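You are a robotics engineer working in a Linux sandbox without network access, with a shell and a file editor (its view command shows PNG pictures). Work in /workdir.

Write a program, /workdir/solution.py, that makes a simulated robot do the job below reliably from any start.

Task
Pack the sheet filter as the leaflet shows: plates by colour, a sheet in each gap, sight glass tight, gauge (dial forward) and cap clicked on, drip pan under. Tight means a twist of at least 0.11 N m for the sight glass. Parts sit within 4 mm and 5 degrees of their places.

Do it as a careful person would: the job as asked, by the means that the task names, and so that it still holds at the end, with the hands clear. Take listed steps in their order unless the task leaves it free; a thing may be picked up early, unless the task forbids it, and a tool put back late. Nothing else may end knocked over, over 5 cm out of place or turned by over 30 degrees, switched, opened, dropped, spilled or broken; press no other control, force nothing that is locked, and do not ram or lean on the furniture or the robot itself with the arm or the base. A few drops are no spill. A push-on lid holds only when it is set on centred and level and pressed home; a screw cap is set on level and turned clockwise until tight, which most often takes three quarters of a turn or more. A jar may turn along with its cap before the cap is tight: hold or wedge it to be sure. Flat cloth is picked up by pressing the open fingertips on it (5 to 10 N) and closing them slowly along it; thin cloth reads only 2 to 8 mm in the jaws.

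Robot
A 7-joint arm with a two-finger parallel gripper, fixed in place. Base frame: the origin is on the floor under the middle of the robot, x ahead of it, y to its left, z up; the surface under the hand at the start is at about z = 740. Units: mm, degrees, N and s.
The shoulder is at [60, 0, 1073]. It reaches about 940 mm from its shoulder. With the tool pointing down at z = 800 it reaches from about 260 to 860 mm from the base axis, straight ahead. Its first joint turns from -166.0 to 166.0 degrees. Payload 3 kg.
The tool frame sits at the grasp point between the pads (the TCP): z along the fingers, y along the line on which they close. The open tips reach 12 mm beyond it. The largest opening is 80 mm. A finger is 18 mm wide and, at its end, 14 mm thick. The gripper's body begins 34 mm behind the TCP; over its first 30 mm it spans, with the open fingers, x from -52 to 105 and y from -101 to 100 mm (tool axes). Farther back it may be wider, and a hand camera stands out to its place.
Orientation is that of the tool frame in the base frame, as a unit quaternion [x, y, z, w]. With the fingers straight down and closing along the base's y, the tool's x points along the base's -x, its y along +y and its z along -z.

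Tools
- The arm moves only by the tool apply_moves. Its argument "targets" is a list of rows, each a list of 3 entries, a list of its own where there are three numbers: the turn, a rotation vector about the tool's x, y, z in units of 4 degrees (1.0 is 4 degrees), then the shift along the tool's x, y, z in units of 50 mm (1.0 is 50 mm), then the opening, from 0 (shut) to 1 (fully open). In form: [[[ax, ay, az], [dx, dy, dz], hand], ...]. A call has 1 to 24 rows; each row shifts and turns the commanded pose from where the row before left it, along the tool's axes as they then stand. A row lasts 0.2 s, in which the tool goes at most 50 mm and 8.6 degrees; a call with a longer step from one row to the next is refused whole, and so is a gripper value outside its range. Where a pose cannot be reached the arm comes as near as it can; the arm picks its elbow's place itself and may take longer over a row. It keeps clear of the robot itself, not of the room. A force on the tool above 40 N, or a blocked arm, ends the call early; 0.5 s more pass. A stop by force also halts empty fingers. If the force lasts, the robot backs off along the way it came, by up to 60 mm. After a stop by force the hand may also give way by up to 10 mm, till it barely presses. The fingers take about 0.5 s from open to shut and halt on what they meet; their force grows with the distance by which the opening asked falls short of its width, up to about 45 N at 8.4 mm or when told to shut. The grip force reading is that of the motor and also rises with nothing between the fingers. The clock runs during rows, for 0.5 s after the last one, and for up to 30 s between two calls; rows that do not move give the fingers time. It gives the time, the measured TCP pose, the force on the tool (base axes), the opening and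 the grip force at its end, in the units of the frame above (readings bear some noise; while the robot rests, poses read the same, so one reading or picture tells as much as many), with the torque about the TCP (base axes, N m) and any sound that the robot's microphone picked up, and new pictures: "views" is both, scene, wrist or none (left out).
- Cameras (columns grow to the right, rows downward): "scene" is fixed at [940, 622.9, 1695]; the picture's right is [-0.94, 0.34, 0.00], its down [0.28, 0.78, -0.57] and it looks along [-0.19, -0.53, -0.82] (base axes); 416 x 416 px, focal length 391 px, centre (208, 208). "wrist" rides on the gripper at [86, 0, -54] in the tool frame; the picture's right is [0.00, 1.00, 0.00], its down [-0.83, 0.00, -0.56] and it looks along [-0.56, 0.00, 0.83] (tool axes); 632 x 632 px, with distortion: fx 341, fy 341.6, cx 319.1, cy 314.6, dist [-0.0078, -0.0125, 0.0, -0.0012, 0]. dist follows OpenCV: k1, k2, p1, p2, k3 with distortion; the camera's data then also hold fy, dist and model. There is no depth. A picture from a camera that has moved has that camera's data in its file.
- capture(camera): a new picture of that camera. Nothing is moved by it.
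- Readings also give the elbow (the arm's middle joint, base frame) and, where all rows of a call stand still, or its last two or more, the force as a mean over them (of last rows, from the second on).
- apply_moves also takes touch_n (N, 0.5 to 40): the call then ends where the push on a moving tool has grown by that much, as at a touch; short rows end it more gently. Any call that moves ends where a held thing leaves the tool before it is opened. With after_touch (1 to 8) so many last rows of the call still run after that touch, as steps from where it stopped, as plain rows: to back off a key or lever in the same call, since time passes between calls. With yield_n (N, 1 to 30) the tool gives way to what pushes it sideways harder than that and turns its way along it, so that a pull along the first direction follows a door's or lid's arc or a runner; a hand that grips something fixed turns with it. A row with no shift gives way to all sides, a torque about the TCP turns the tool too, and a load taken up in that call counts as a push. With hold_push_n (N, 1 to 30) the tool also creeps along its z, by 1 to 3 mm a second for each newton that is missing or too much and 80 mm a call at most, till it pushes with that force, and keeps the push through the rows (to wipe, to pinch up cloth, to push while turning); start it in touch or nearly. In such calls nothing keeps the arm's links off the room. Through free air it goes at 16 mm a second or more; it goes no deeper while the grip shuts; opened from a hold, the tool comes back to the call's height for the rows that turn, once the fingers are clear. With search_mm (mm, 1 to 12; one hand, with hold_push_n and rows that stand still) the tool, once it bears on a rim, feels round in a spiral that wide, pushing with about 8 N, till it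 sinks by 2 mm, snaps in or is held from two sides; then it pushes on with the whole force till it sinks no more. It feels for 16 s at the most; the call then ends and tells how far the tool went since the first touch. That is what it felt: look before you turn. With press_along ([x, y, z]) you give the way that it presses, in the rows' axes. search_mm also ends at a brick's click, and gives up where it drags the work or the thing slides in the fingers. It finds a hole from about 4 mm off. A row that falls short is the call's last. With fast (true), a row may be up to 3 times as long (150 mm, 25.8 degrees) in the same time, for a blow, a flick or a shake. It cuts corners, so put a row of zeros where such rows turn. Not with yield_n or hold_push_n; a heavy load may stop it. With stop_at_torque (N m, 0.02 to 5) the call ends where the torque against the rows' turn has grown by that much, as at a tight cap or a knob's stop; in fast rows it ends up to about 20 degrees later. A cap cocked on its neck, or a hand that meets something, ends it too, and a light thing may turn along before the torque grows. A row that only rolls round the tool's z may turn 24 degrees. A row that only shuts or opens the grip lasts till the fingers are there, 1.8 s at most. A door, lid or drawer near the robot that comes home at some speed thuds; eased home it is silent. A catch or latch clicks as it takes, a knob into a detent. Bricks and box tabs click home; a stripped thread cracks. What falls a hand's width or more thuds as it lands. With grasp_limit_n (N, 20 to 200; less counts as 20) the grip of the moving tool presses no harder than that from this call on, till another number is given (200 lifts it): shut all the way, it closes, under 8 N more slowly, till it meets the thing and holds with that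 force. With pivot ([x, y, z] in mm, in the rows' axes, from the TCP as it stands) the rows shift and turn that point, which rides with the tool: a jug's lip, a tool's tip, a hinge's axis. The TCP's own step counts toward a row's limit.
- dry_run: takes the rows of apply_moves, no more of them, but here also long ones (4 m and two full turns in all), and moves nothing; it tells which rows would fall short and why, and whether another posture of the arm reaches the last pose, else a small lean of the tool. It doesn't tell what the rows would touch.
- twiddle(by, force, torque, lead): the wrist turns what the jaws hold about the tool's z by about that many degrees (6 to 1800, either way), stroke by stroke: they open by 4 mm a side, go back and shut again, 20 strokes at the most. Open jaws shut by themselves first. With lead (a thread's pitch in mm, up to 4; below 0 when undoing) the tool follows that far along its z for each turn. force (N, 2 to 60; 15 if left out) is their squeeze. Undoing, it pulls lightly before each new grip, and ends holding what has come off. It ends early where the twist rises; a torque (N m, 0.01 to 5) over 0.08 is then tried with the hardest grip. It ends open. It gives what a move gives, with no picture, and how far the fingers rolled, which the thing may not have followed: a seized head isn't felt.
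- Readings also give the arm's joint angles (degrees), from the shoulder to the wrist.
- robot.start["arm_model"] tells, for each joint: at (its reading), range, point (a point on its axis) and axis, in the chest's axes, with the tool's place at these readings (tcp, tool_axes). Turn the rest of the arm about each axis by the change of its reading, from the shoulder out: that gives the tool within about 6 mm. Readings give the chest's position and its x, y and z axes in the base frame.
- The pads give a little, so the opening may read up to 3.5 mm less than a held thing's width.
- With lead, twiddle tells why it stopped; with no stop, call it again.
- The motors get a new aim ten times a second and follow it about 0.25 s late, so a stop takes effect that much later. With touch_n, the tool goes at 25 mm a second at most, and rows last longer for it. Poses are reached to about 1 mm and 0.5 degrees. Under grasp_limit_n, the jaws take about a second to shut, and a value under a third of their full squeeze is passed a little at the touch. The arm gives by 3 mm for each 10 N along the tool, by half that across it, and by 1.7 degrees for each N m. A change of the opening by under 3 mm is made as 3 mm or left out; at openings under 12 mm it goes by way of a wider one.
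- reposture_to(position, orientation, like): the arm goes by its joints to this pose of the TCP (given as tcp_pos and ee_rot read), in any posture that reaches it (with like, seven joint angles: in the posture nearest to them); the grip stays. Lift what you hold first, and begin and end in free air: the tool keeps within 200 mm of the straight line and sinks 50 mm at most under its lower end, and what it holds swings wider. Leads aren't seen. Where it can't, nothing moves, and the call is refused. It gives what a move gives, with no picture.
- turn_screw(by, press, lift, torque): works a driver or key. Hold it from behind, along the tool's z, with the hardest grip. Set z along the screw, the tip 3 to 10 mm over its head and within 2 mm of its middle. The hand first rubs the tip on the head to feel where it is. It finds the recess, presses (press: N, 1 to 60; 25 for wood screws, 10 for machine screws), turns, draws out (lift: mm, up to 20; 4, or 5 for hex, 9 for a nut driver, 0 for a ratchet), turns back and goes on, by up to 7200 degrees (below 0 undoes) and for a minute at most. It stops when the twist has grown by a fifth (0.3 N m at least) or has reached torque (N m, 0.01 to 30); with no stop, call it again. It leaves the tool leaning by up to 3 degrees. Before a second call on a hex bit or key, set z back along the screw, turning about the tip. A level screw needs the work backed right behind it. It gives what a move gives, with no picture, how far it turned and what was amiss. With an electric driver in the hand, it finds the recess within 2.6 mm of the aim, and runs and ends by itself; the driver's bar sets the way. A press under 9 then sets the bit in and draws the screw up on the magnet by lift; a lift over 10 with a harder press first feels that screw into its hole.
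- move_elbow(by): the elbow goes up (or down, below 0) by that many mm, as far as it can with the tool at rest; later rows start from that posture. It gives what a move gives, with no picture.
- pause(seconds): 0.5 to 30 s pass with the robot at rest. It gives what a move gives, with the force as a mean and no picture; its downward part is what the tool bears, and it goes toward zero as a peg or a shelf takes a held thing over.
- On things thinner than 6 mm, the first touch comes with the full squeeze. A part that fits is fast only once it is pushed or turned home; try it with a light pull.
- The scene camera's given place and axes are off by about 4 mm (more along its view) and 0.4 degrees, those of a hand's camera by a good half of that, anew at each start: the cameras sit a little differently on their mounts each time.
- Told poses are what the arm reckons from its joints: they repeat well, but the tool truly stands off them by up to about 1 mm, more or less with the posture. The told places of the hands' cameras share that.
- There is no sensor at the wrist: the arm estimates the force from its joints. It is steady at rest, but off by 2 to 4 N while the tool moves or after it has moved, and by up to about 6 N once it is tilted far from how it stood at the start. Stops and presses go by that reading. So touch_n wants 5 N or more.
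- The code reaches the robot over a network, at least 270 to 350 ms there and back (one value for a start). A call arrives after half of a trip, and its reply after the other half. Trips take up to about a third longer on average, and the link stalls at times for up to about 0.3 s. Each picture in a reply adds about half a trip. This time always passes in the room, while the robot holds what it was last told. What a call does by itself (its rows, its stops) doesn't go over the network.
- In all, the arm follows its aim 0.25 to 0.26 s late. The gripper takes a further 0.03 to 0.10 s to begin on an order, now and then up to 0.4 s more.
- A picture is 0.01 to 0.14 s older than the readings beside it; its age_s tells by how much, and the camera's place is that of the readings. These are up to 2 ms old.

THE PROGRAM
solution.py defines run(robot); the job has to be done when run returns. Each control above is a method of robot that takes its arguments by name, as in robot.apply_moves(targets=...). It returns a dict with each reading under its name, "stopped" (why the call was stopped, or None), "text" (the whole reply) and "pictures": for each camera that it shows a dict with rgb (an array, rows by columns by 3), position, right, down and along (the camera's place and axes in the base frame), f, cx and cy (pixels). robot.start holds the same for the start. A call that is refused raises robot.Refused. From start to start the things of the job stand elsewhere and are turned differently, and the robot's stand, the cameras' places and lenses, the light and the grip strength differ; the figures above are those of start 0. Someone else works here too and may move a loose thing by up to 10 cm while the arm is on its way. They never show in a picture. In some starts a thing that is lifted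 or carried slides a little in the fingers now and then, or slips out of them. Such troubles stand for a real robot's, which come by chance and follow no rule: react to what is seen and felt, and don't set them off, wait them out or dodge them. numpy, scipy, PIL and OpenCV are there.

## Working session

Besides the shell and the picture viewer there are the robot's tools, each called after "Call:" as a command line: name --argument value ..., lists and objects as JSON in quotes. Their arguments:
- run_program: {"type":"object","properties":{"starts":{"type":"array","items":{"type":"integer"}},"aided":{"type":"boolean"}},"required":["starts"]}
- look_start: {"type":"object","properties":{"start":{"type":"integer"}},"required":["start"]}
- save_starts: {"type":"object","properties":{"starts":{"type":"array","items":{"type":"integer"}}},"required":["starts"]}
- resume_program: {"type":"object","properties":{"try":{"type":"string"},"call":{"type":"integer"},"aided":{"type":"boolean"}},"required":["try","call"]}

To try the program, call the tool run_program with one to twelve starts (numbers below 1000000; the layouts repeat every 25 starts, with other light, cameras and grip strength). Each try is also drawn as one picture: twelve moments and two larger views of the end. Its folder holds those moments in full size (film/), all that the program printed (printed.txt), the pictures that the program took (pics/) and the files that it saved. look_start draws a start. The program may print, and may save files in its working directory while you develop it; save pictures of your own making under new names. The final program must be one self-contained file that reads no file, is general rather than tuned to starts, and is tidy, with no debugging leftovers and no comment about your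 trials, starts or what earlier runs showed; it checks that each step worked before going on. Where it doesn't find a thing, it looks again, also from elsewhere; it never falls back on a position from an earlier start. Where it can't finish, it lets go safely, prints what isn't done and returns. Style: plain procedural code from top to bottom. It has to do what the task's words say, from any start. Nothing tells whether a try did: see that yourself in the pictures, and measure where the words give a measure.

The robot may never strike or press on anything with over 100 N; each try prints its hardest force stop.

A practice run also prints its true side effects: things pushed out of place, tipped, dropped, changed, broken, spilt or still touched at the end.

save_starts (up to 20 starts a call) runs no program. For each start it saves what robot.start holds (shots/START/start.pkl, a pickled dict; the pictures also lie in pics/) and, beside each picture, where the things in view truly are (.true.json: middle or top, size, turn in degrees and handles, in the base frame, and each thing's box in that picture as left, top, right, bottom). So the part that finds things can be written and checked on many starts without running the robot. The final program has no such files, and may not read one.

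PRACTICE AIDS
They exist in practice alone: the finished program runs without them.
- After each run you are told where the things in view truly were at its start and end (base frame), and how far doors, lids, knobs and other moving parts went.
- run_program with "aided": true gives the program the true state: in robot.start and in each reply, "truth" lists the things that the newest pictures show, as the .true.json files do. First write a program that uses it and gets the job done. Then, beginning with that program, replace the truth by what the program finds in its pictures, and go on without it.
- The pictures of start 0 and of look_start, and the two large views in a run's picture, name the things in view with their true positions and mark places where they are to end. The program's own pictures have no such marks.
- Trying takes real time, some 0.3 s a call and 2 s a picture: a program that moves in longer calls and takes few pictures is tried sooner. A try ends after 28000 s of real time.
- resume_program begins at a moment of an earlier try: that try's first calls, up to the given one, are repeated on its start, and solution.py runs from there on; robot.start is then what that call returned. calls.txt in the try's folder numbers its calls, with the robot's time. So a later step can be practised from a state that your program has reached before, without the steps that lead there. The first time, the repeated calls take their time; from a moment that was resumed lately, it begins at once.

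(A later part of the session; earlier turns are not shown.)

Call:
run_program --starts '[2,3,4,5,6,8,9,10,11,12,13]'

```text
start 2: the program ran to its end; ended at 23 s after 13 calls; force stops 0; side effects: none; picture: runs/008_start2/film.png
truly, at the start (base frame, mm): inlet plate middle [793.0, 357.0, 813.0], turned -90.0 degrees; outlet plate middle [794.0, 257.0, 813.0], turned -90.0 degrees; inlet plate middle [793.0, 307.0, 813.0], turned -90.0 degrees; outlet plate middle [794.0, 207.0, 813.0], turned -90.0 degrees; filter sheet middle [496.0, 279.0, 810.0], turned -98.0 degrees; filter sheet middle [491.0, 242.0, 810.0], turned -98.0 degrees; filter sheet middle [486.0, 204.0, 810.0], turned -98.0 degrees; filter sheet middle [481.0, 166.0, 810.0], turned -98.0 degrees; filter sheet middle [476.0, 129.0, 810.0], turned -98.0 degrees; drip pan middle [636.0, -99.0, 755.0], turned -95.0 degrees; pressure gauge middle [607.0, -215.0, 790.0], turned -108.0 degrees; sight glass middle [701.0, -240.0, 764.0], turned -13.0 degrees; vent cap middle [747.0, -261.0, 757.0], turned -108.0 degrees; sheet holder middle [486.0, 204.0, 757.0], turned -98.0 degrees
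truly, at the end (base frame, mm): inlet plate middle [793.0, 357.0, 813.0], turned -90.0 degrees; outlet plate middle [794.0, 257.0, 813.0], turned -90.0 degrees; inlet plate middle [793.0, 307.0, 813.0], turned -90.0 degrees; outlet plate middle [794.0, 207.0, 813.0], turned -90.0 degrees; filter sheet middle [496.0, 279.0, 810.0], turned -98.0 degrees; filter sheet middle [491.0, 242.0, 810.0], turned -98.0 degrees; filter sheet middle [486.0, 204.0, 810.0], turned -98.0 degrees; filter sheet middle [481.0, 166.0, 810.0], turned -98.0 degrees; filter sheet middle [476.0, 129.0, 810.0], turned -98.0 degrees; drip pan middle [636.0, -99.0, 755.0], turned -95.0 degrees; pressure gauge middle [607.0, -215.0, 790.0], turned -108.0 degrees; sight glass middle [701.0, -240.0, 764.0], turned -13.0 degrees; vent cap middle [747.0, -261.0, 757.0], turned -108.0 degrees; fittings board middle [676.0, -237.0, 752.0], turned -108.0 degrees; oak stave middle [618.0, -431.0, 800.0], turned -90.0 degrees; oak stave middle [698.0, -431.0, 800.0], turned -90.0 degrees
real 10.906542301177979

start 3: the program ran to its end; ended at 23 s after 13 calls; force stops 0; side effects: none; picture: runs/008_start3/film.png
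truly, at the start (base frame, mm): inlet plate middle [402.0, -203.0, 813.0], turned 72.0 degrees; outlet plate middle [433.0, -108.0, 813.0], turned 72.0 degrees; inlet plate middle [417.0, -156.0, 813.0], turned 72.0 degrees; outlet plate middle [448.0, -61.0, 813.0], turned 72.0 degrees; filter sheet middle [594.0, -229.0, 810.0], turned 55.0 degrees; filter sheet middle [616.0, -198.0, 810.0], turned 55.0 degrees; filter sheet middle [638.0, -167.0, 810.0], turned 55.0 degrees; filter sheet middle [660.0, -136.0, 810.0], turned 55.0 degrees; filter sheet middle [682.0, -105.0, 810.0], turned 55.0 degrees; drip pan middle [550.0, 316.0, 755.0], turned 110.0 degrees; pressure gauge middle [607.0, 497.0, 790.0], turned 101.0 degrees; sight glass middle [524.0, 492.0, 764.0], turned -58.0 degrees; vent cap middle [463.0, 470.0, 757.0], turned 101.0 degrees; plate holder middle [425.0, -132.0, 753.0], turned 72.0 degrees
truly, at the end (base frame, mm): inlet plate middle [402.0, -203.0, 813.0], turned 72.0 degrees; outlet plate middle [433.0, -108.0, 813.0], turned 72.0 degrees; inlet plate middle [417.0, -156.0, 813.0], turned 72.0 degrees; outlet plate middle [448.0, -61.0, 813.0], turned 72.0 degrees; filter sheet middle [594.0, -229.0, 810.0], turned 55.0 degrees; filter sheet middle [616.0, -198.0, 810.0], turned 55.0 degrees; filter sheet middle [638.0, -167.0, 810.0], turned 55.0 degrees; filter sheet middle [660.0, -136.0, 810.0], turned 55.0 degrees; filter sheet middle [682.0, -105.0, 810.0], turned 55.0 degrees; drip pan middle [550.0, 316.0, 755.0], turned 110.0 degrees; pressure gauge middle [607.0, 497.0, 790.0], turned 101.0 degrees; sight glass middle [524.0, 492.0, 764.0], turned -58.0 degrees; vent cap middle [463.0, 470.0, 757.0], turned 101.0 degrees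; oak stave middle [502.0, 631.0, 800.0], turned 90.0 degrees; oak stave middle [582.0, 631.0, 800.0], turned 90.0 degrees; oak stave middle [502.0, 673.0, 800.0], turned 90.0 degrees
real 10.771547555923462

start 4: the program ran to its end; ended at 24 s after 13 calls; force stops 0; side effects: none; picture: runs/008_start4/film.png
truly, at the start (base frame, mm): inlet plate middle [460.0, -162.0, 813.0], turned 107.0 degrees; outlet plate middle [431.0, -66.0, 813.0], turned 107.0 degrees; inlet plate middle [446.0, -114.0, 813.0], turned 107.0 degrees; outlet plate middle [417.0, -18.0, 813.0], turned 107.0 degrees; filter sheet middle [771.0, -141.0, 810.0], turned 96.0 degrees; filter sheet middle [767.0, -104.0, 810.0], turned 96.0 degrees; filter sheet middle [763.0, -66.0, 810.0], turned 96.0 degrees; filter sheet middle [759.0, -28.0, 810.0], turned 96.0 degrees; filter sheet middle [754.0, 10.0, 810.0], turned 96.0 degrees; drip pan middle [618.0, 364.0, 755.0], turned 65.0 degrees; pressure gauge middle [647.0, 499.0, 790.0], turned 86.0 degrees; sight glass middle [570.0, 505.0, 787.0], turned 86.0 degrees; vent cap middle [490.0, 527.0, 757.0], turned 29.0 degrees; plate holder middle [439.0, -90.0, 753.0], turned 107.0 degrees; sheet holder middle [763.0, -66.0, 757.0], turned 96.0 degrees
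truly, at the end (base frame, mm): inlet plate middle [460.0, -162.0, 813.0], turned 107.0 degrees; outlet plate middle [431.0, -66.0, 813.0], turned 107.0 degrees; inlet plate middle [446.0, -114.0, 813.0], turned 107.0 degrees; outlet plate middle [417.0, -18.0, 813.0], turned 107.0 degrees; filter sheet middle [771.0, -141.0, 810.0], turned 96.0 degrees; filter sheet middle [767.0, -104.0, 810.0], turned 96.0 degrees; filter sheet middle [763.0, -66.0, 810.0], turned 96.0 degrees; filter sheet middle [759.0, -28.0, 810.0], turned 96.0 degrees; filter sheet middle [754.0, 10.0, 810.0], turned 96.0 degrees; drip pan middle [618.0, 364.0, 755.0], turned 65.0 degrees; pressure gauge middle [647.0, 499.0, 790.0], turned 86.0 degrees; sight glass middle [570.0, 505.0, 787.0], turned 86.0 degrees; vent cap middle [490.0, 527.0, 757.0], turned 29.0 degrees; oak stave middle [552.0, 631.0, 800.0], turned 90.0 degrees; oak stave middle [632.0, 631.0, 800.0], turned 90.0 degrees; oak stave middle [552.0, 673.0, 800.0], turned 90.0 degrees
real 11.349062442779541

start 5: the program ran to its end; ended at 22 s after 13 calls; force stops 0; side effects: none; picture: runs/008_start5/film.png
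truly, at the start (base frame, mm): inlet plate middle [216.0, -402.0, 813.0], turned 36.0 degrees; outlet plate middle [296.0, -343.0, 813.0], turned 36.0 degrees; inlet plate middle [256.0, -372.0, 813.0], turned 36.0 degrees; outlet plate middle [337.0, -313.0, 813.0], turned 36.0 degrees; filter sheet middle [479.0, -596.0, 810.0], turned 55.0 degrees; filter sheet middle [501.0, -564.0, 810.0], turned 55.0 degrees; filter sheet middle [523.0, -533.0, 810.0], turned 55.0 degrees; filter sheet middle [544.0, -502.0, 810.0], turned 55.0 degrees; filter sheet middle [566.0, -471.0, 810.0], turned 55.0 degrees; drip pan middle [754.0, -224.0, 755.0], turned 18.0 degrees; pressure gauge middle [885.0, -96.0, 790.0], turned 40.0 degrees; sight glass middle [836.0, -37.0, 787.0], turned 40.0 degrees; vent cap middle [790.0, 16.0, 757.0], turned 40.0 degrees; plate holder middle [276.0, -358.0, 753.0], turned 36.0 degrees
truly, at the end (base frame, mm): inlet plate middle [216.0, -402.0, 813.0], turned 36.0 degrees; outlet plate middle [296.0, -343.0, 813.0], turned 36.0 degrees; inlet plate middle [256.0, -372.0, 813.0], turned 36.0 degrees; outlet plate middle [337.0, -313.0, 813.0], turned 36.0 degrees; filter sheet middle [479.0, -596.0, 810.0], turned 55.0 degrees; filter sheet middle [501.0, -564.0, 810.0], turned 55.0 degrees; filter sheet middle [523.0, -533.0, 810.0], turned 55.0 degrees; filter sheet middle [544.0, -502.0, 810.0], turned 55.0 degrees; filter sheet middle [566.0, -471.0, 810.0], turned 55.0 degrees; drip pan middle [754.0, -224.0, 755.0], turned 18.0 degrees; pressure gauge middle [885.0, -96.0, 790.0], turned 40.0 degrees; sight glass middle [836.0, -37.0, 787.0], turned 40.0 degrees; vent cap middle [790.0, 16.0, 757.0], turned 40.0 degrees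; oak stave middle [872.0, 91.0, 800.0], turned 45.0 degrees; oak stave middle [928.0, 35.0, 800.0], turned 45.0 degrees; oak stave middle [902.0, 121.0, 800.0], turned 45.0 degrees
real 10.368824481964111

start 6: the program ran to its end; ended at 22 s after 13 calls; force stops 0; side effects: none; picture: runs/008_start6/film.png
truly, at the start (base frame, mm): inlet plate middle [386.0, -264.0, 813.0], turned 97.0 degrees; outlet plate middle [373.0, -165.0, 813.0], turned 97.0 degrees; inlet plate middle [379.0, -215.0, 813.0], turned 97.0 degrees; outlet plate middle [367.0, -115.0, 813.0], turned 97.0 degrees; filter sheet middle [629.0, -160.0, 810.0], turned 63.0 degrees; filter sheet middle [646.0, -126.0, 810.0], turned 63.0 degrees; filter sheet middle [664.0, -92.0, 810.0], turned 63.0 degrees; filter sheet middle [681.0, -59.0, 810.0], turned 63.0 degrees; filter sheet middle [699.0, -25.0, 810.0], turned 63.0 degrees; drip pan middle [567.0, 294.0, 755.0], turned 118.0 degrees; pressure gauge middle [651.0, 458.0, 790.0], turned 98.0 degrees; sight glass middle [575.0, 447.0, 787.0], turned 98.0 degrees; vent cap middle [505.0, 437.0, 757.0], turned 98.0 degrees; plate holder middle [376.0, -190.0, 753.0], turned 97.0 degrees
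truly, at the end (base frame, mm): inlet plate middle [386.0, -264.0, 813.0], turned 97.0 degrees; outlet plate middle [373.0, -165.0, 813.0], turned 97.0 degrees; inlet plate middle [379.0, -215.0, 813.0], turned 97.0 degrees; outlet plate middle [367.0, -115.0, 813.0], turned 97.0 degrees; filter sheet middle [629.0, -160.0, 810.0], turned 63.0 degrees; filter sheet middle [646.0, -126.0, 810.0], turned 63.0 degrees; filter sheet middle [664.0, -92.0, 810.0], turned 63.0 degrees; filter sheet middle [681.0, -59.0, 810.0], turned 63.0 degrees; filter sheet middle [699.0, -25.0, 810.0], turned 63.0 degrees; drip pan middle [567.0, 294.0, 755.0], turned 118.0 degrees; pressure gauge middle [651.0, 458.0, 790.0], turned 98.0 degrees; sight glass middle [575.0, 447.0, 787.0], turned 98.0 degrees; vent cap middle [505.0, 437.0, 757.0], turned 98.0 degrees; oak stave middle [502.0, 581.0, 800.0], turned 90.0 degrees; oak stave middle [582.0, 581.0, 800.0], turned 90.0 degrees; oak stave middle [502.0, 623.0, 800.0], turned 90.0 degrees
real 10.449401140213013

start 8: the program ran to its end; ended at 23 s after 13 calls; force stops 0; side effects: none; picture: runs/008_start8/film.png
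truly, at the start (base frame, mm): inlet plate middle [513.0, -180.0, 813.0], turned 81.0 degrees; outlet plate middle [528.0, -81.0, 813.0], turned 81.0 degrees; inlet plate middle [520.0, -131.0, 813.0], turned 81.0 degrees; outlet plate middle [536.0, -32.0, 813.0], turned 81.0 degrees; filter sheet middle [861.0, -78.0, 810.0], turned 90.0 degrees; filter sheet middle [861.0, -40.0, 810.0], turned 90.0 degrees; filter sheet middle [861.0, -2.0, 810.0], turned 90.0 degrees; filter sheet middle [861.0, 36.0, 810.0], turned 90.0 degrees; filter sheet middle [861.0, 74.0, 810.0], turned 90.0 degrees; drip pan middle [730.0, 328.0, 755.0], turned 121.0 degrees; pressure gauge middle [794.0, 482.0, 790.0], turned 79.0 degrees; sight glass middle [702.0, 502.0, 764.0], turned 120.0 degrees; vent cap middle [650.0, 510.0, 757.0], turned 79.0 degrees; leaflet middle [401.0, 402.0, 873.0], turned 89.0 degrees
truly, at the end (base frame, mm): inlet plate middle [513.0, -180.0, 813.0], turned 81.0 degrees; outlet plate middle [528.0, -81.0, 813.0], turned 81.0 degrees; inlet plate middle [520.0, -131.0, 813.0], turned 81.0 degrees; outlet plate middle [536.0, -32.0, 813.0], turned 81.0 degrees; filter sheet middle [861.0, -78.0, 810.0], turned 90.0 degrees; filter sheet middle [861.0, -40.0, 810.0], turned 90.0 degrees; filter sheet middle [861.0, -2.0, 810.0], turned 90.0 degrees; filter sheet middle [861.0, 36.0, 810.0], turned 90.0 degrees; filter sheet middle [861.0, 74.0, 810.0], turned 90.0 degrees; drip pan middle [730.0, 328.0, 755.0], turned 121.0 degrees; pressure gauge middle [794.0, 482.0, 790.0], turned 79.0 degrees; sight glass middle [702.0, 502.0, 764.0], turned 120.0 degrees; vent cap middle [650.0, 510.0, 757.0], turned 79.0 degrees; oak stave middle [602.0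, 631.0, 800.0], turned 90.0 degrees; oak stave middle [682.0, 631.0, 800.0], turned 90.0 degrees; oak stave middle [602.0, 673.0, 800.0], turned 90.0 degrees
real 10.903585433959961

start 9: the program ran to its end; ended at 23 s after 13 calls; force stops 0; side effects: none; picture: runs/008_start9/film.png
truly, at the start (base frame, mm): inlet plate middle [733.0, 412.0, 813.0], turned -69.0 degrees; outlet plate middle [769.0, 319.0, 813.0], turned -69.0 degrees; inlet plate middle [751.0, 366.0, 813.0], turned -69.0 degrees; outlet plate middle [787.0, 272.0, 813.0], turned -69.0 degrees; filter sheet middle [501.0, 315.0, 810.0], turned -83.0 degrees; filter sheet middle [506.0, 277.0, 810.0], turned -83.0 degrees; filter sheet middle [510.0, 239.0, 810.0], turned -83.0 degrees; filter sheet middle [515.0, 202.0, 810.0], turned -83.0 degrees; filter sheet middle [519.0, 164.0, 810.0], turned -83.0 degrees; drip pan middle [619.0, -124.0, 755.0], turned 73.0 degrees; pressure gauge middle [594.0, -254.0, 752.0], turned -17.0 degrees; sight glass middle [713.0, -286.0, 776.0], turned -79.0 degrees; vent cap middle [736.0, -282.0, 757.0], turned -79.0 degrees; fittings board middle [659.0, -297.0, 752.0], turned -79.0 degrees; sheet holder middle [510.0, 239.0, 757.0], turned -83.0 degrees
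truly, at the end (base frame, mm): inlet plate middle [733.0, 412.0, 813.0], turned -69.0 degrees; outlet plate middle [769.0, 319.0, 813.0], turned -69.0 degrees; inlet plate middle [751.0, 366.0, 813.0], turned -69.0 degrees; outlet plate middle [787.0, 272.0, 813.0], turned -69.0 degrees; filter sheet middle [501.0, 315.0, 810.0], turned -83.0 degrees; filter sheet middle [506.0, 277.0, 810.0], turned -83.0 degrees; filter sheet middle [510.0, 239.0, 810.0], turned -83.0 degrees; filter sheet middle [515.0, 202.0, 810.0], turned -83.0 degrees; filter sheet middle [519.0, 164.0, 810.0], turned -83.0 degrees; drip pan middle [619.0, -124.0, 755.0], turned 73.0 degrees; pressure gauge middle [594.0, -254.0, 752.0], turned -17.0 degrees; sight glass middle [713.0, -286.0, 776.0], turned -79.0 degrees; vent cap middle [736.0, -282.0, 757.0], turned -79.0 degrees; fittings board middle [659.0, -297.0, 752.0], turned -79.0 degrees; oak stave middle [618.0, -431.0, 800.0], turned -90.0 degrees; oak stave middle [698.0, -431.0, 800.0], turned -90.0 degrees
real 12.071206331253052

start 10: the program ran to its end; ended at 23 s after 13 calls; force stops 0; side effects: none; picture: runs/008_start10/film.png
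truly, at the start (base frame, mm): inlet plate middle [419.0, -85.0, 813.0], turned 119.0 degrees; outlet plate middle [371.0, 3.0, 813.0], turned 119.0 degrees; inlet plate middle [395.0, -41.0, 813.0], turned 119.0 degrees; outlet plate middle [347.0, 47.0, 813.0], turned 119.0 degrees; filter sheet middle [717.0, -220.0, 810.0], turned 111.0 degrees; filter sheet middle [704.0, -184.0, 810.0], turned 111.0 degrees; filter sheet middle [691.0, -149.0, 810.0], turned 111.0 degrees; filter sheet middle [677.0, -113.0, 810.0], turned 111.0 degrees; filter sheet middle [664.0, -78.0, 810.0], turned 111.0 degrees; drip pan middle [656.0, 376.0, 755.0], turned 93.0 degrees; pressure gauge middle [758.0, 483.0, 790.0], turned 77.0 degrees; sight glass middle [683.0, 501.0, 787.0], turned 77.0 degrees; vent cap middle [612.0, 534.0, 757.0], turned 41.0 degrees; plate holder middle [383.0, -19.0, 753.0], turned 119.0 degrees; leaflet middle [368.0, 326.0, 873.0], turned 95.0 degrees; sheet holder middle [691.0, -149.0, 757.0], turned 111.0 degrees
truly, at the end (base frame, mm): inlet plate middle [419.0, -85.0, 813.0], turned 119.0 degrees; outlet plate middle [371.0, 3.0, 813.0], turned 119.0 degrees; inlet plate middle [395.0, -41.0, 813.0], turned 119.0 degrees; outlet plate middle [347.0, 47.0, 813.0], turned 119.0 degrees; filter sheet middle [717.0, -220.0, 810.0], turned 111.0 degrees; filter sheet middle [704.0, -184.0, 810.0], turned 111.0 degrees; filter sheet middle [691.0, -149.0, 810.0], turned 111.0 degrees; filter sheet middle [677.0, -113.0, 810.0], turned 111.0 degrees; filter sheet middle [664.0, -78.0, 810.0], turned 111.0 degrees; drip pan middle [656.0, 376.0, 755.0], turned 93.0 degrees; pressure gauge middle [758.0, 483.0, 790.0], turned 77.0 degrees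; sight glass middle [683.0, 501.0, 787.0], turned 77.0 degrees; vent cap middle [612.0, 534.0, 757.0], turned 41.0 degrees; oak stave middle [552.0, 631.0, 800.0], turned 90.0 degrees; oak stave middle [632.0, 631.0, 800.0], turned 90.0 degrees; oak stave middle [552.0, 673.0, 800.0], turned 90.0 degrees
real 11.327761173248291

start 11: the program ran to its end; ended at 23 s after 13 calls; force stops 0; side effects: none; picture: runs/008_start11/film.png
truly, at the start (base frame, mm): inlet plate middle [342.0, -487.0, 813.0], turned 74.0 degrees; outlet plate middle [370.0, -391.0, 813.0], turned 74.0 degrees; inlet plate middle [356.0, -439.0, 813.0], turned 74.0 degrees; outlet plate middle [384.0, -343.0, 813.0], turned 74.0 degrees; filter sheet middle [523.0, -641.0, 810.0], turned 61.0 degrees; filter sheet middle [541.0, -608.0, 810.0], turned 61.0 degrees; filter sheet middle [560.0, -575.0, 810.0], turned 61.0 degrees; filter sheet middle [578.0, -542.0, 810.0], turned 61.0 degrees; filter sheet middle [597.0, -508.0, 810.0], turned 61.0 degrees; drip pan middle [866.0, -295.0, 755.0], turned 40.0 degrees; pressure gauge middle [899.0, -193.0, 756.0], turned 15.0 degrees; sight glass middle [900.0, -103.0, 787.0], turned 26.0 degrees; vent cap middle [860.0, -58.0, 757.0], turned -53.0 degrees; leaflet middle [590.0, -93.0, 873.0], turned 46.0 degrees
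truly, at the end (base frame, mm): inlet plate middle [342.0, -487.0, 813.0], turned 74.0 degrees; outlet plate middle [370.0, -391.0, 813.0], turned 74.0 degrees; inlet plate middle [356.0, -439.0, 813.0], turned 74.0 degrees; outlet plate middle [384.0, -343.0, 813.0], turned 74.0 degrees; filter sheet middle [523.0, -641.0, 810.0], turned 61.0 degrees; filter sheet middle [541.0, -608.0, 810.0], turned 61.0 degrees; filter sheet middle [560.0, -575.0, 810.0], turned 61.0 degrees; filter sheet middle [578.0, -542.0, 810.0], turned 61.0 degrees; filter sheet middle [597.0, -508.0, 810.0], turned 61.0 degrees; drip pan middle [866.0, -295.0, 755.0], turned 40.0 degrees; pressure gauge middle [899.0, -193.0, 756.0], turned 15.0 degrees; sight glass middle [900.0, -103.0, 787.0], turned 26.0 degrees; vent cap middle [860.0, -58.0, 757.0], turned -53.0 degrees; leaflet middle [590.0, -93.0, 873.0], turned 46.0 degrees; oak stave middle [943.0, 21.0, 800.0], turned 45.0 degrees; fittings board middle [903.0, -108.0, 752.0], turned 26.0 degrees
real 11.716767072677612

start 12: the program ran to its end; ended at 23 s after 13 calls; force stops 0; side effects: none; picture: runs/008_start12/film.png
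truly, at the start (base frame, mm): inlet plate middle [90.0, -528.0, 813.0], turned 27.0 degrees; outlet plate middle [179.0, -483.0, 813.0], turned 27.0 degrees; inlet plate middle [135.0, -506.0, 813.0], turned 27.0 degrees; outlet plate middle [224.0, -461.0, 813.0], turned 27.0 degrees; filter sheet middle [377.0, -728.0, 810.0], turned 34.0 degrees; filter sheet middle [408.0, -707.0, 810.0], turned 34.0 degrees; filter sheet middle [440.0, -686.0, 810.0], turned 34.0 degrees; filter sheet middle [472.0, -665.0, 810.0], turned 34.0 degrees; filter sheet middle [503.0, -644.0, 810.0], turned 34.0 degrees; drip pan middle [609.0, -314.0, 755.0], turned -92.0 degrees; pressure gauge middle [861.0, -276.0, 790.0], turned 62.0 degrees; sight glass middle [792.0, -241.0, 787.0], turned 62.0 degrees; vent cap middle [730.0, -209.0, 757.0], turned 62.0 degrees; leaflet middle [474.0, -126.0, 873.0], turned 47.0 degrees
truly, at the end (base frame, mm): inlet plate middle [90.0, -528.0, 813.0], turned 27.0 degrees; outlet plate middle [179.0, -483.0, 813.0], turned 27.0 degrees; inlet plate middle [135.0, -506.0, 813.0], turned 27.0 degrees; outlet plate middle [224.0, -461.0, 813.0], turned 27.0 degrees; filter sheet middle [377.0, -728.0, 810.0], turned 34.0 degrees; filter sheet middle [408.0, -707.0, 810.0], turned 34.0 degrees; filter sheet middle [440.0, -686.0, 810.0], turned 34.0 degrees; filter sheet middle [472.0, -665.0, 810.0], turned 34.0 degrees; filter sheet middle [503.0, -644.0, 810.0], turned 34.0 degrees; drip pan middle [609.0, -314.0, 755.0], turned -92.0 degrees; pressure gauge middle [861.0, -276.0, 790.0], turned 62.0 degrees; sight glass middle [792.0, -241.0, 787.0], turned 62.0 degrees; vent cap middle [730.0, -209.0, 757.0], turned 62.0 degrees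; oak stave middle [801.0, -50.0, 800.0], turned 45.0 degrees; oak stave middle [858.0, -107.0, 800.0], turned 45.0 degrees; oak stave middle [831.0, -20.0, 800.0], turned 45.0 degrees
real 10.962429285049438

start 13: the program ran to its end; ended at 24 s after 13 calls; force stops 0; side effects: none; picture: runs/008_start13/film.png
truly, at the start (base frame, mm): inlet plate middle [418.0, -135.0, 813.0], turned 92.0 degrees; outlet plate middle [414.0, -35.0, 813.0], turned 92.0 degrees; inlet plate middle [416.0, -85.0, 813.0], turned 92.0 degrees; outlet plate middle [412.0, 15.0, 813.0], turned 92.0 degrees; filter sheet middle [673.0, -37.0, 810.0], turned 95.0 degrees; filter sheet middle [670.0, 1.0, 810.0], turned 95.0 degrees; filter sheet middle [667.0, 39.0, 810.0], turned 95.0 degrees; filter sheet middle [664.0, 77.0, 810.0], turned 95.0 degrees; filter sheet middle [661.0, 115.0, 810.0], turned 95.0 degrees; drip pan middle [612.0, 413.0, 755.0], turned 73.0 degrees; pressure gauge middle [606.0, 570.0, 790.0], turned 80.0 degrees; sight glass middle [551.0, 594.0, 764.0], turned -51.0 degrees; vent cap middle [477.0, 609.0, 757.0], turned -135.0 degrees; leaflet middle [295.0, 380.0, 873.0], turned 91.0 degrees
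truly, at the end (base frame, mm): inlet plate middle [418.0, -135.0, 813.0], turned 92.0 degrees; outlet plate middle [414.0, -35.0, 813.0], turned 92.0 degrees; inlet plate middle [416.0, -85.0, 813.0], turned 92.0 degrees; outlet plate middle [412.0, 15.0, 813.0], turned 92.0 degrees; filter sheet middle [673.0, -37.0, 810.0], turned 95.0 degrees; filter sheet middle [670.0, 1.0, 810.0], turned 95.0 degrees; filter sheet middle [667.0, 39.0, 810.0], turned 95.0 degrees; filter sheet middle [664.0, 77.0, 810.0], turned 95.0 degrees; filter sheet middle [661.0, 115.0, 810.0], turned 95.0 degrees; drip pan middle [612.0, 413.0, 755.0], turned 73.0 degrees; pressure gauge middle [606.0, 570.0, 790.0], turned 80.0 degrees; sight glass middle [551.0, 594.0, 764.0], turned -51.0 degrees; vent cap middle [477.0, 609.0, 757.0], turned -135.0 degrees; oak stave middle [502.0, 731.0, 800.0], turned 90.0 degrees; oak stave middle [582.0, 731.0, 800.0], turned 90.0 degrees; oak stave middle [502.0, 773.0, 800.0], turned 90.0 degrees
real 11.692826271057129
```

Call:
run_program --starts '[14,15,16,17,18,19,20,21,22,23,24]'

```text
start 14: the program ran to its end; ended at 22 s after 13 calls; force stops 0; side effects: none; picture: runs/009_start14/film.png
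truly, at the start (base frame, mm): inlet plate middle [223.0, -420.0, 813.0], turned 30.0 degrees; outlet plate middle [309.0, -370.0, 813.0], turned 30.0 degrees; inlet plate middle [266.0, -395.0, 813.0], turned 30.0 degrees; outlet plate middle [353.0, -345.0, 813.0], turned 30.0 degrees; filter sheet middle [430.0, -619.0, 810.0], turned 46.0 degrees; filter sheet middle [456.0, -592.0, 810.0], turned 46.0 degrees; filter sheet middle [483.0, -564.0, 810.0], turned 46.0 degrees; filter sheet middle [509.0, -537.0, 810.0], turned 46.0 degrees; filter sheet middle [535.0, -509.0, 810.0], turned 46.0 degrees; drip pan middle [756.0, -258.0, 755.0], turned 10.0 degrees; pressure gauge middle [946.0, -122.0, 759.0], turned -128.0 degrees; sight glass middle [890.0, -96.0, 787.0], turned 44.0 degrees; vent cap middle [845.0, -32.0, 757.0], turned 74.0 degrees; plate holder middle [288.0, -383.0, 753.0], turned 30.0 degrees
truly, at the end (base frame, mm): inlet plate middle [223.0, -420.0, 813.0], turned 30.0 degrees; outlet plate middle [309.0, -370.0, 813.0], turned 30.0 degrees; inlet plate middle [266.0, -395.0, 813.0], turned 30.0 degrees; outlet plate middle [353.0, -345.0, 813.0], turned 30.0 degrees; filter sheet middle [430.0, -619.0, 810.0], turned 46.0 degrees; filter sheet middle [456.0, -592.0, 810.0], turned 46.0 degrees; filter sheet middle [483.0, -564.0, 810.0], turned 46.0 degrees; filter sheet middle [509.0, -537.0, 810.0], turned 46.0 degrees; filter sheet middle [535.0, -509.0, 810.0], turned 46.0 degrees; drip pan middle [756.0, -258.0, 755.0], turned 10.0 degrees; pressure gauge middle [946.0, -122.0, 759.0], turned -128.0 degrees; sight glass middle [890.0, -96.0, 787.0], turned 44.0 degrees; vent cap middle [845.0, -32.0, 757.0], turned 74.0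 degrees; oak stave middle [872.0, 91.0, 800.0], turned 45.0 degrees; leaflet middle [602.0, 71.0, 873.0], turned 51.0 degrees; oak stave middle [928.0, 35.0, 800.0], turned 45.0 degrees
real 11.70165729522705

start 15: the program ran to its end; ended at 23 s after 13 calls; force stops 0; side effects: none; picture: runs/009_start15/film.png
truly, at the start (base frame, mm): inlet plate middle [512.0, -281.0, 813.0], turned 68.0 degrees; outlet plate middle [549.0, -188.0, 813.0], turned 68.0 degrees; inlet plate middle [531.0, -235.0, 813.0], turned 68.0 degrees; outlet plate middle [568.0, -142.0, 813.0], turned 68.0 degrees; filter sheet middle [756.0, -219.0, 810.0], turned 62.0 degrees; filter sheet middle [773.0, -186.0, 810.0], turned 62.0 degrees; filter sheet middle [791.0, -152.0, 810.0], turned 62.0 degrees; filter sheet middle [809.0, -118.0, 810.0], turned 62.0 degrees; filter sheet middle [826.0, -85.0, 810.0], turned 62.0 degrees; drip pan middle [678.0, 262.0, 755.0], turned 87.0 degrees; pressure gauge middle [706.0, 371.0, 790.0], turned 82.0 degrees; sight glass middle [630.0, 382.0, 787.0], turned 82.0 degrees; vent cap middle [560.0, 392.0, 757.0], turned 82.0 degrees; leaflet middle [405.0, 230.0, 873.0], turned 92.0 degrees; fittings board middle [635.0, 382.0, 752.0], turned 82.0 degrees; oak stave middle [602.0, 531.0, 800.0], turned 90.0 degrees
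truly, at the end (base frame, mm): inlet plate middle [512.0, -281.0, 813.0], turned 68.0 degrees; outlet plate middle [549.0, -188.0, 813.0], turned 68.0 degrees; inlet plate middle [531.0, -235.0, 813.0], turned 68.0 degrees; outlet plate middle [568.0, -142.0, 813.0], turned 68.0 degrees; filter sheet middle [756.0, -219.0, 810.0], turned 62.0 degrees; filter sheet middle [773.0, -186.0, 810.0], turned 62.0 degrees; filter sheet middle [791.0, -152.0, 810.0], turned 62.0 degrees; filter sheet middle [809.0, -118.0, 810.0], turned 62.0 degrees; filter sheet middle [826.0, -85.0, 810.0], turned 62.0 degrees; drip pan middle [678.0, 262.0, 755.0], turned 87.0 degrees; pressure gauge middle [706.0, 371.0, 790.0], turned 82.0 degrees; sight glass middle [630.0, 382.0, 787.0], turned 82.0 degrees; vent cap middle [560.0, 392.0, 757.0], turned 82.0 degrees; oak stave middle [602.0, 531.0, 800.0], turned 90.0 degrees; oak stave middle [682.0, 531.0, 800.0], turned 90.0 degrees; oak stave middle [602.0, 573.0, 800.0], turned 90.0 degrees
real 11.848721504211426

start 16: the program ran to its end; ended at 23 s after 13 calls; force stops 0; side effects: none; picture: runs/009_start16/film.png
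truly, at the start (base frame, mm): inlet plate middle [463.0, -428.0, 813.0], turned 123.0 degrees; outlet plate middle [409.0, -343.0, 813.0], turned 123.0 degrees; inlet plate middle [436.0, -385.0, 813.0], turned 123.0 degrees; outlet plate middle [383.0, -301.0, 813.0], turned 123.0 degrees; filter sheet middle [677.0, -490.0, 810.0], turned 67.0 degrees; filter sheet middle [692.0, -455.0, 810.0], turned 67.0 degrees; filter sheet middle [707.0, -420.0, 810.0], turned 67.0 degrees; filter sheet middle [721.0, -385.0, 810.0], turned 67.0 degrees; filter sheet middle [736.0, -350.0, 810.0], turned 67.0 degrees; drip pan middle [681.0, 106.0, 755.0], turned -76.0 degrees; pressure gauge middle [675.0, 288.0, 790.0], turned 97.0 degrees; sight glass middle [599.0, 279.0, 787.0], turned 97.0 degrees; vent cap middle [534.0, 258.0, 757.0], turned -40.0 degrees; leaflet middle [377.0, 147.0, 873.0], turned 90.0 degrees; fittings board middle [604.0, 279.0, 752.0], turned 97.0 degrees
truly, at the end (base frame, mm): inlet plate middle [463.0, -428.0, 813.0], turned 123.0 degrees; outlet plate middle [409.0, -343.0, 813.0], turned 123.0 degrees; inlet plate middle [436.0, -385.0, 813.0], turned 123.0 degrees; outlet plate middle [383.0, -301.0, 813.0], turned 123.0 degrees; filter sheet middle [677.0, -490.0, 810.0], turned 67.0 degrees; filter sheet middle [692.0, -455.0, 810.0], turned 67.0 degrees; filter sheet middle [707.0, -420.0, 810.0], turned 67.0 degrees; filter sheet middle [721.0, -385.0, 810.0], turned 67.0 degrees; filter sheet middle [736.0, -350.0, 810.0], turned 67.0 degrees; drip pan middle [681.0, 106.0, 755.0], turned -76.0 degrees; pressure gauge middle [675.0, 288.0, 790.0], turned 97.0 degrees; sight glass middle [599.0, 279.0, 787.0], turned 97.0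 degrees; vent cap middle [534.0, 258.0, 757.0], turned -40.0 degrees; oak stave middle [552.0, 381.0, 800.0], turned 90.0 degrees; oak stave middle [632.0, 381.0, 800.0], turned 90.0 degrees; oak stave middle [552.0, 423.0, 800.0], turned 90.0 degrees
real 12.272103309631348

start 17: the program ran to its end; ended at 23 s after 13 calls; force stops 0; side effects: none; picture: runs/009_start17/film.png
truly, at the start (base frame, mm): inlet plate middle [512.0, -290.0, 813.0], turned 91.0 degrees; outlet plate middle [510.0, -190.0, 813.0], turned 91.0 degrees; inlet plate middle [511.0, -240.0, 813.0], turned 91.0 degrees; outlet plate middle [510.0, -140.0, 813.0], turned 91.0 degrees; filter sheet middle [836.0, -253.0, 810.0], turned 91.0 degrees; filter sheet middle [835.0, -215.0, 810.0], turned 91.0 degrees; filter sheet middle [834.0, -177.0, 810.0], turned 91.0 degrees; filter sheet middle [833.0, -139.0, 810.0], turned 91.0 degrees; filter sheet middle [833.0, -101.0, 810.0], turned 91.0 degrees; drip pan middle [722.0, 257.0, 755.0], turned 94.0 degrees; pressure gauge middle [694.0, 374.0, 790.0], turned 75.0 degrees; sight glass middle [600.0, 386.0, 763.0], turned -106.0 degrees; vent cap middle [553.0, 414.0, 757.0], turned 75.0 degrees; leaflet middle [400.0, 246.0, 873.0], turned 91.0 degrees; oak stave middle [602.0, 531.0, 800.0], turned 90.0 degrees; oak stave middle [602.0, 573.0, 800.0], turned 90.0 degrees
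truly, at the end (base frame, mm): inlet plate middle [512.0, -290.0, 813.0], turned 91.0 degrees; outlet plate middle [510.0, -190.0, 813.0], turned 91.0 degrees; inlet plate middle [511.0, -240.0, 813.0], turned 91.0 degrees; outlet plate middle [510.0, -140.0, 813.0], turned 91.0 degrees; filter sheet middle [836.0, -253.0, 810.0], turned 91.0 degrees; filter sheet middle [835.0, -215.0, 810.0], turned 91.0 degrees; filter sheet middle [834.0, -177.0, 810.0], turned 91.0 degrees; filter sheet middle [833.0, -139.0, 810.0], turned 91.0 degrees; filter sheet middle [833.0, -101.0, 810.0], turned 91.0 degrees; drip pan middle [722.0, 257.0, 755.0], turned 94.0 degrees; pressure gauge middle [694.0, 374.0, 790.0], turned 75.0 degrees; sight glass middle [600.0, 386.0, 763.0], turned -106.0 degrees; vent cap middle [553.0, 414.0, 757.0], turned 75.0 degrees; oak stave middle [602.0, 531.0, 800.0], turned 90.0 degrees; oak stave middle [682.0, 531.0, 800.0], turned 90.0 degrees; oak stave middle [602.0, 573.0, 800.0], turned 90.0 degrees
real 11.414702653884888

start 18: the program ran to its end; ended at 22 s after 13 calls; force stops 0; side effects: none; picture: runs/009_start18/film.png
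truly, at the start (base frame, mm): inlet plate middle [115.0, -517.0, 813.0], turned 41.0 degrees; outlet plate middle [190.0, -452.0, 813.0], turned 41.0 degrees; inlet plate middle [153.0, -484.0, 813.0], turned 41.0 degrees; outlet plate middle [228.0, -419.0, 813.0], turned 41.0 degrees; filter sheet middle [381.0, -603.0, 810.0], turned 25.0 degrees; filter sheet middle [415.0, -588.0, 810.0], turned 25.0 degrees; filter sheet middle [450.0, -572.0, 810.0], turned 25.0 degrees; filter sheet middle [484.0, -556.0, 810.0], turned 25.0 degrees; filter sheet middle [519.0, -540.0, 810.0], turned 25.0 degrees; drip pan middle [628.0, -243.0, 755.0], turned 73.0 degrees; pressure gauge middle [775.0, -116.0, 759.0], turned -95.0 degrees; sight glass middle [722.0, -104.0, 787.0], turned 59.0 degrees; vent cap middle [643.0, -62.0, 757.0], turned -173.0 degrees; leaflet middle [406.0, -109.0, 873.0], turned 45.0 degrees
truly, at the end (base frame, mm): inlet plate middle [115.0, -517.0, 813.0], turned 41.0 degrees; outlet plate middle [190.0, -452.0, 813.0], turned 41.0 degrees; inlet plate middle [153.0, -484.0, 813.0], turned 41.0 degrees; outlet plate middle [228.0, -419.0, 813.0], turned 41.0 degrees; filter sheet middle [381.0, -603.0, 810.0], turned 25.0 degrees; filter sheet middle [415.0, -588.0, 810.0], turned 25.0 degrees; filter sheet middle [450.0, -572.0, 810.0], turned 25.0 degrees; filter sheet middle [484.0, -556.0, 810.0], turned 25.0 degrees; filter sheet middle [519.0, -540.0, 810.0], turned 25.0 degrees; drip pan middle [628.0, -243.0, 755.0], turned 73.0 degrees; pressure gauge middle [775.0, -116.0, 759.0], turned -95.0 degrees; sight glass middle [722.0, -104.0, 787.0], turned 59.0 degrees; vent cap middle [643.0, -62.0, 757.0], turned -173.0 degrees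; oak stave middle [801.0, 21.0, 800.0], turned 45.0 degrees; oak stave middle [858.0, -36.0, 800.0], turned 45.0 degrees; oak stave middle [831.0, 50.0, 800.0], turned 45.0 degrees
real 10.083847999572754

start 19: the program ran to its end; ended at 24 s after 13 calls; force stops 0; side effects: none; picture: runs/009_start19/film.png
truly, at the start (base frame, mm): inlet plate middle [499.0, -110.0, 813.0], turned 96.0 degrees; outlet plate middle [488.0, -11.0, 813.0], turned 96.0 degrees; inlet plate middle [493.0, -60.0, 813.0], turned 96.0 degrees; outlet plate middle [482.0, 39.0, 813.0], turned 96.0 degrees; filter sheet middle [641.0, -250.0, 810.0], turned 56.0 degrees; filter sheet middle [662.0, -218.0, 810.0], turned 56.0 degrees; filter sheet middle [683.0, -186.0, 810.0], turned 56.0 degrees; filter sheet middle [704.0, -155.0, 810.0], turned 56.0 degrees; filter sheet middle [726.0, -123.0, 810.0], turned 56.0 degrees; drip pan middle [754.0, 329.0, 755.0], turned 88.0 degrees; pressure gauge middle [622.0, 409.0, 764.0], turned -148.0 degrees; sight glass middle [720.0, 517.0, 787.0], turned 63.0 degrees; vent cap middle [658.0, 549.0, 757.0], turned 63.0 degrees; leaflet middle [499.0, 394.0, 873.0], turned 89.0 degrees
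truly, at the end (base frame, mm): inlet plate middle [499.0, -110.0, 813.0], turned 96.0 degrees; outlet plate middle [488.0, -11.0, 813.0], turned 96.0 degrees; inlet plate middle [493.0, -60.0, 813.0], turned 96.0 degrees; outlet plate middle [482.0, 39.0, 813.0], turned 96.0 degrees; filter sheet middle [641.0, -250.0, 810.0], turned 56.0 degrees; filter sheet middle [662.0, -218.0, 810.0], turned 56.0 degrees; filter sheet middle [683.0, -186.0, 810.0], turned 56.0 degrees; filter sheet middle [704.0, -155.0, 810.0], turned 56.0 degrees; filter sheet middle [726.0, -123.0, 810.0], turned 56.0 degrees; drip pan middle [754.0, 329.0, 755.0], turned 88.0 degrees; pressure gauge middle [622.0, 409.0, 764.0], turned -148.0 degrees; sight glass middle [720.0, 517.0, 787.0], turned 63.0 degrees; vent cap middle [658.0, 549.0, 757.0], turned 63.0 degrees; leaflet middle [499.0, 394.0, 873.0], turned 89.0 degrees; oak stave middle [652.0, 631.0, 800.0], turned 90.0 degrees; oak stave middle [732.0, 631.0, 800.0], turned 90.0 degrees
real 12.780089855194092

start 20: the program ran to its end; ended at 23 s after 13 calls; force stops 0; side effects: none; picture: runs/009_start20/film.png
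truly, at the start (base frame, mm): inlet plate middle [796.0, 316.0, 813.0], turned -106.0 degrees; outlet plate middle [769.0, 219.0, 813.0], turned -106.0 degrees; inlet plate middle [783.0, 267.0, 813.0], turned -106.0 degrees; outlet plate middle [755.0, 171.0, 813.0], turned -106.0 degrees; filter sheet middle [492.0, 266.0, 810.0], turned -105.0 degrees; filter sheet middle [482.0, 229.0, 810.0], turned -105.0 degrees; filter sheet middle [472.0, 192.0, 810.0], turned -105.0 degrees; filter sheet middle [462.0, 156.0, 810.0], turned -105.0 degrees; filter sheet middle [452.0, 119.0, 810.0], turned -105.0 degrees; drip pan middle [600.0, -219.0, 755.0], turned -94.0 degrees; pressure gauge middle [604.0, -438.0, 790.0], turned -72.0 degrees; sight glass middle [678.0, -414.0, 787.0], turned -72.0 degrees; vent cap middle [758.0, -375.0, 757.0], turned -4.0 degrees; sheet holder middle [472.0, 192.0, 757.0], turned -105.0 degrees
truly, at the end (base frame, mm): filter sheet middle [492.0, 266.0, 810.0], turned -105.0 degrees; filter sheet middle [482.0, 229.0, 810.0], turned -105.0 degrees; filter sheet middle [472.0, 192.0, 810.0], turned -105.0 degrees; filter sheet middle [462.0, 156.0, 810.0], turned -105.0 degrees; filter sheet middle [452.0, 119.0, 810.0], turned -105.0 degrees; drip pan middle [600.0, -219.0, 755.0], turned -94.0 degrees; pressure gauge middle [604.0, -438.0, 790.0], turned -72.0 degrees; sight glass middle [678.0, -414.0, 787.0], turned -72.0 degrees; vent cap middle [758.0, -375.0, 757.0], turned -4.0 degrees; fittings board middle [673.0, -416.0, 752.0], turned -72.0 degrees; oak stave middle [618.0, -531.0, 800.0], turned -90.0 degrees; oak stave middle [698.0, -531.0, 800.0], turned -90.0 degrees; leaflet middle [905.0, -202.0, 873.0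], turned -90.0 degrees; oak stave middle [618.0, -573.0, 800.0], turned -90.0 degrees; oak stave middle [698.0, -573.0, 800.0], turned -90.0 degrees; oak stave middle [618.0, -615.0, 800.0], turned -90.0 degrees
real 12.3773832321167

start 21: the program ran to its end; ended at 23 s after 13 calls; force stops 0; side effects: none; picture: runs/009_start21/film.png
truly, at the start (base frame, mm): inlet plate middle [485.0, -268.0, 813.0], turned 99.0 degrees; outlet plate middle [469.0, -169.0, 813.0], turned 99.0 degrees; inlet plate middle [477.0, -219.0, 813.0], turned 99.0 degrees; outlet plate middle [460.0, -120.0, 813.0], turned 99.0 degrees; filter sheet middle [708.0, -300.0, 810.0], turned 106.0 degrees; filter sheet middle [697.0, -264.0, 810.0], turned 106.0 degrees; filter sheet middle [687.0, -227.0, 810.0], turned 106.0 degrees; filter sheet middle [677.0, -190.0, 810.0], turned 106.0 degrees; filter sheet middle [666.0, -154.0, 810.0], turned 106.0 degrees; drip pan middle [716.0, 242.0, 755.0], turned 104.0 degrees; pressure gauge middle [744.0, 382.0, 790.0], turned 88.0 degrees; sight glass middle [654.0, 398.0, 764.0], turned -16.0 degrees; vent cap middle [591.0, 403.0, 757.0], turned -30.0 degrees; plate holder middle [473.0, -194.0, 753.0], turned 99.0 degrees; sheet holder middle [687.0, -227.0, 757.0], turned 106.0 degrees
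truly, at the end (base frame, mm): inlet plate middle [485.0, -268.0, 813.0], turned 99.0 degrees; outlet plate middle [469.0, -169.0, 813.0], turned 99.0 degrees; inlet plate middle [477.0, -219.0, 813.0], turned 99.0 degrees; outlet plate middle [460.0, -120.0, 813.0], turned 99.0 degrees; filter sheet middle [708.0, -300.0, 810.0], turned 106.0 degrees; filter sheet middle [697.0, -264.0, 810.0], turned 106.0 degrees; filter sheet middle [687.0, -227.0, 810.0], turned 106.0 degrees; filter sheet middle [677.0, -190.0, 810.0], turned 106.0 degrees; filter sheet middle [666.0, -154.0, 810.0], turned 106.0 degrees; drip pan middle [716.0, 242.0, 755.0], turned 104.0 degrees; pressure gauge middle [744.0, 382.0, 790.0], turned 88.0 degrees; sight glass middle [654.0, 398.0, 764.0], turned -16.0 degrees; vent cap middle [591.0, 403.0, 757.0], turned -30.0 degrees; oak stave middle [552.0, 531.0, 800.0], turned 90.0 degrees; oak stave middle [632.0, 531.0, 800.0], turned 90.0 degrees; oak stave middle [552.0, 573.0, 800.0], turned 90.0 degrees
real 12.074507236480713

start 22: the program ran to its end; ended at 24 s after 13 calls; force stops 0; side effects: none; picture: runs/009_start22/film.png
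truly, at the start (base frame, mm): inlet plate middle [256.0, -552.0, 813.0], turned 43.0 degrees; outlet plate middle [329.0, -483.0, 813.0], turned 43.0 degrees; inlet plate middle [292.0, -517.0, 813.0], turned 43.0 degrees; outlet plate middle [365.0, -449.0, 813.0], turned 43.0 degrees; filter sheet middle [312.0, -700.0, 810.0], turned 35.0 degrees; filter sheet middle [343.0, -678.0, 810.0], turned 35.0 degrees; filter sheet middle [374.0, -656.0, 810.0], turned 35.0 degrees; filter sheet middle [405.0, -634.0, 810.0], turned 35.0 degrees; filter sheet middle [436.0, -612.0, 810.0], turned 35.0 degrees; drip pan middle [743.0, -368.0, 755.0], turned 35.0 degrees; pressure gauge middle [874.0, -196.0, 790.0], turned 44.0 degrees; sight glass middle [816.0, -157.0, 764.0], turned 30.0 degrees; vent cap middle [771.0, -91.0, 757.0], turned 44.0 degrees; plate holder middle [311.0, -500.0, 753.0], turned 43.0 degrees
truly, at the end (base frame, mm): inlet plate middle [256.0, -552.0, 813.0], turned 43.0 degrees; outlet plate middle [329.0, -483.0, 813.0], turned 43.0 degrees; inlet plate middle [292.0, -517.0, 813.0], turned 43.0 degrees; outlet plate middle [365.0, -449.0, 813.0], turned 43.0 degrees; filter sheet middle [312.0, -700.0, 810.0], turned 35.0 degrees; filter sheet middle [343.0, -678.0, 810.0], turned 35.0 degrees; filter sheet middle [374.0, -656.0, 810.0], turned 35.0 degrees; filter sheet middle [405.0, -634.0, 810.0], turned 35.0 degrees; filter sheet middle [436.0, -612.0, 810.0], turned 35.0 degrees; drip pan middle [743.0, -368.0, 755.0], turned 35.0 degrees; pressure gauge middle [874.0, -196.0, 790.0], turned 44.0 degrees; sight glass middle [816.0, -157.0, 764.0], turned 30.0 degrees; vent cap middle [771.0, -91.0, 757.0], turned 44.0 degrees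; oak stave middle [872.0, -50.0, 800.0], turned 45.0 degrees; oak stave middle [928.0, -107.0, 800.0], turned 45.0 degrees; oak stave middle [902.0, -21.0, 800.0], turned 45.0 degrees
real 12.829570770263672

start 23: the program ran to its end; ended at 23 s after 13 calls; force stops 0; side effects: none; picture: runs/009_start23/film.png
truly, at the start (base frame, mm): inlet plate middle [848.0, 201.0, 813.0], turned -102.0 degrees; outlet plate middle [827.0, 103.0, 813.0], turned -102.0 degrees; inlet plate middle [838.0, 152.0, 813.0], turned -102.0 degrees; outlet plate middle [816.0, 55.0, 813.0], turned -102.0 degrees; filter sheet middle [559.0, 152.0, 810.0], turned -72.0 degrees; filter sheet middle [571.0, 116.0, 810.0], turned -72.0 degrees; filter sheet middle [583.0, 80.0, 810.0], turned -72.0 degrees; filter sheet middle [595.0, 44.0, 810.0], turned -72.0 degrees; filter sheet middle [607.0, 8.0, 810.0], turned -72.0 degrees; drip pan middle [545.0, -319.0, 755.0], turned -75.0 degrees; pressure gauge middle [544.0, -449.0, 756.0], turned 83.0 degrees; sight glass middle [615.0, -481.0, 787.0], turned -81.0 degrees; vent cap middle [684.0, -469.0, 757.0], turned -81.0 degrees; sheet holder middle [583.0, 80.0, 757.0], turned -72.0 degrees
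truly, at the end (base frame, mm): inlet plate middle [848.0, 201.0, 813.0], turned -102.0 degrees; outlet plate middle [827.0, 103.0, 813.0], turned -102.0 degrees; inlet plate middle [838.0, 152.0, 813.0], turned -102.0 degrees; outlet plate middle [816.0, 55.0, 813.0], turned -102.0 degrees; filter sheet middle [559.0, 152.0, 810.0], turned -72.0 degrees; filter sheet middle [571.0, 116.0, 810.0], turned -72.0 degrees; filter sheet middle [583.0, 80.0, 810.0], turned -72.0 degrees; filter sheet middle [595.0, 44.0, 810.0], turned -72.0 degrees; filter sheet middle [607.0, 8.0, 810.0], turned -72.0 degrees; drip pan middle [545.0, -319.0, 755.0], turned -75.0 degrees; pressure gauge middle [544.0, -449.0, 756.0], turned 83.0 degrees; sight glass middle [615.0, -481.0, 787.0], turned -81.0 degrees; vent cap middle [684.0, -469.0, 757.0], turned -81.0 degrees; leaflet middle [891.0, -386.0, 873.0], turned -89.0 degrees; fittings board middle [610.0, -482.0, 752.0], turned -81.0 degrees; oak stave middle [618.0, -631.0, 800.0], turned -90.0 degrees
real 11.02797269821167

start 24: the program ran to its end; ended at 22 s after 13 calls; force stops 0; side effects: none; picture: runs/009_start24/film.png
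truly, at the start (base frame, mm): inlet plate middle [450.0, -124.0, 813.0], turned 114.0 degrees; outlet plate middle [409.0, -33.0, 813.0], turned 114.0 degrees; inlet plate middle [430.0, -78.0, 813.0], turned 114.0 degrees; outlet plate middle [389.0, 13.0, 813.0], turned 114.0 degrees; filter sheet middle [644.0, -106.0, 810.0], turned 107.0 degrees; filter sheet middle [633.0, -69.0, 810.0], turned 107.0 degrees; filter sheet middle [622.0, -33.0, 810.0], turned 107.0 degrees; filter sheet middle [611.0, 4.0, 810.0], turned 107.0 degrees; filter sheet middle [600.0, 40.0, 810.0], turned 107.0 degrees; drip pan middle [622.0, 471.0, 755.0], turned 98.0 degrees; pressure gauge middle [682.0, 593.0, 790.0], turned 79.0 degrees; sight glass middle [593.0, 599.0, 764.0], turned 110.0 degrees; vent cap middle [538.0, 622.0, 757.0], turned 79.0 degrees; plate holder middle [420.0, -56.0, 753.0], turned 114.0 degrees; sheet holder middle [622.0, -33.0, 757.0], turned 107.0 degrees
truly, at the end (base frame, mm): inlet plate middle [450.0, -124.0, 813.0], turned 114.0 degrees; outlet plate middle [409.0, -33.0, 813.0], turned 114.0 degrees; inlet plate middle [430.0, -78.0, 813.0], turned 114.0 degrees; outlet plate middle [389.0, 13.0, 813.0], turned 114.0 degrees; filter sheet middle [644.0, -106.0, 810.0], turned 107.0 degrees; filter sheet middle [633.0, -69.0, 810.0], turned 107.0 degrees; filter sheet middle [622.0, -33.0, 810.0], turned 107.0 degrees; filter sheet middle [611.0, 4.0, 810.0], turned 107.0 degrees; filter sheet middle [600.0, 40.0, 810.0], turned 107.0 degrees; drip pan middle [622.0, 471.0, 755.0], turned 98.0 degrees; pressure gauge middle [682.0, 593.0, 790.0], turned 79.0 degrees; sight glass middle [593.0, 599.0, 764.0], turned 110.0 degrees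; vent cap middle [538.0, 622.0, 757.0], turned 79.0 degrees; leaflet middle [341.0, 509.0, 873.0], turned 89.0 degrees; oak stave middle [502.0, 731.0, 800.0], turned 90.0 degrees; oak stave middle [582.0, 731.0, 800.0], turned 90.0 degrees
real 10.978730916976929
```

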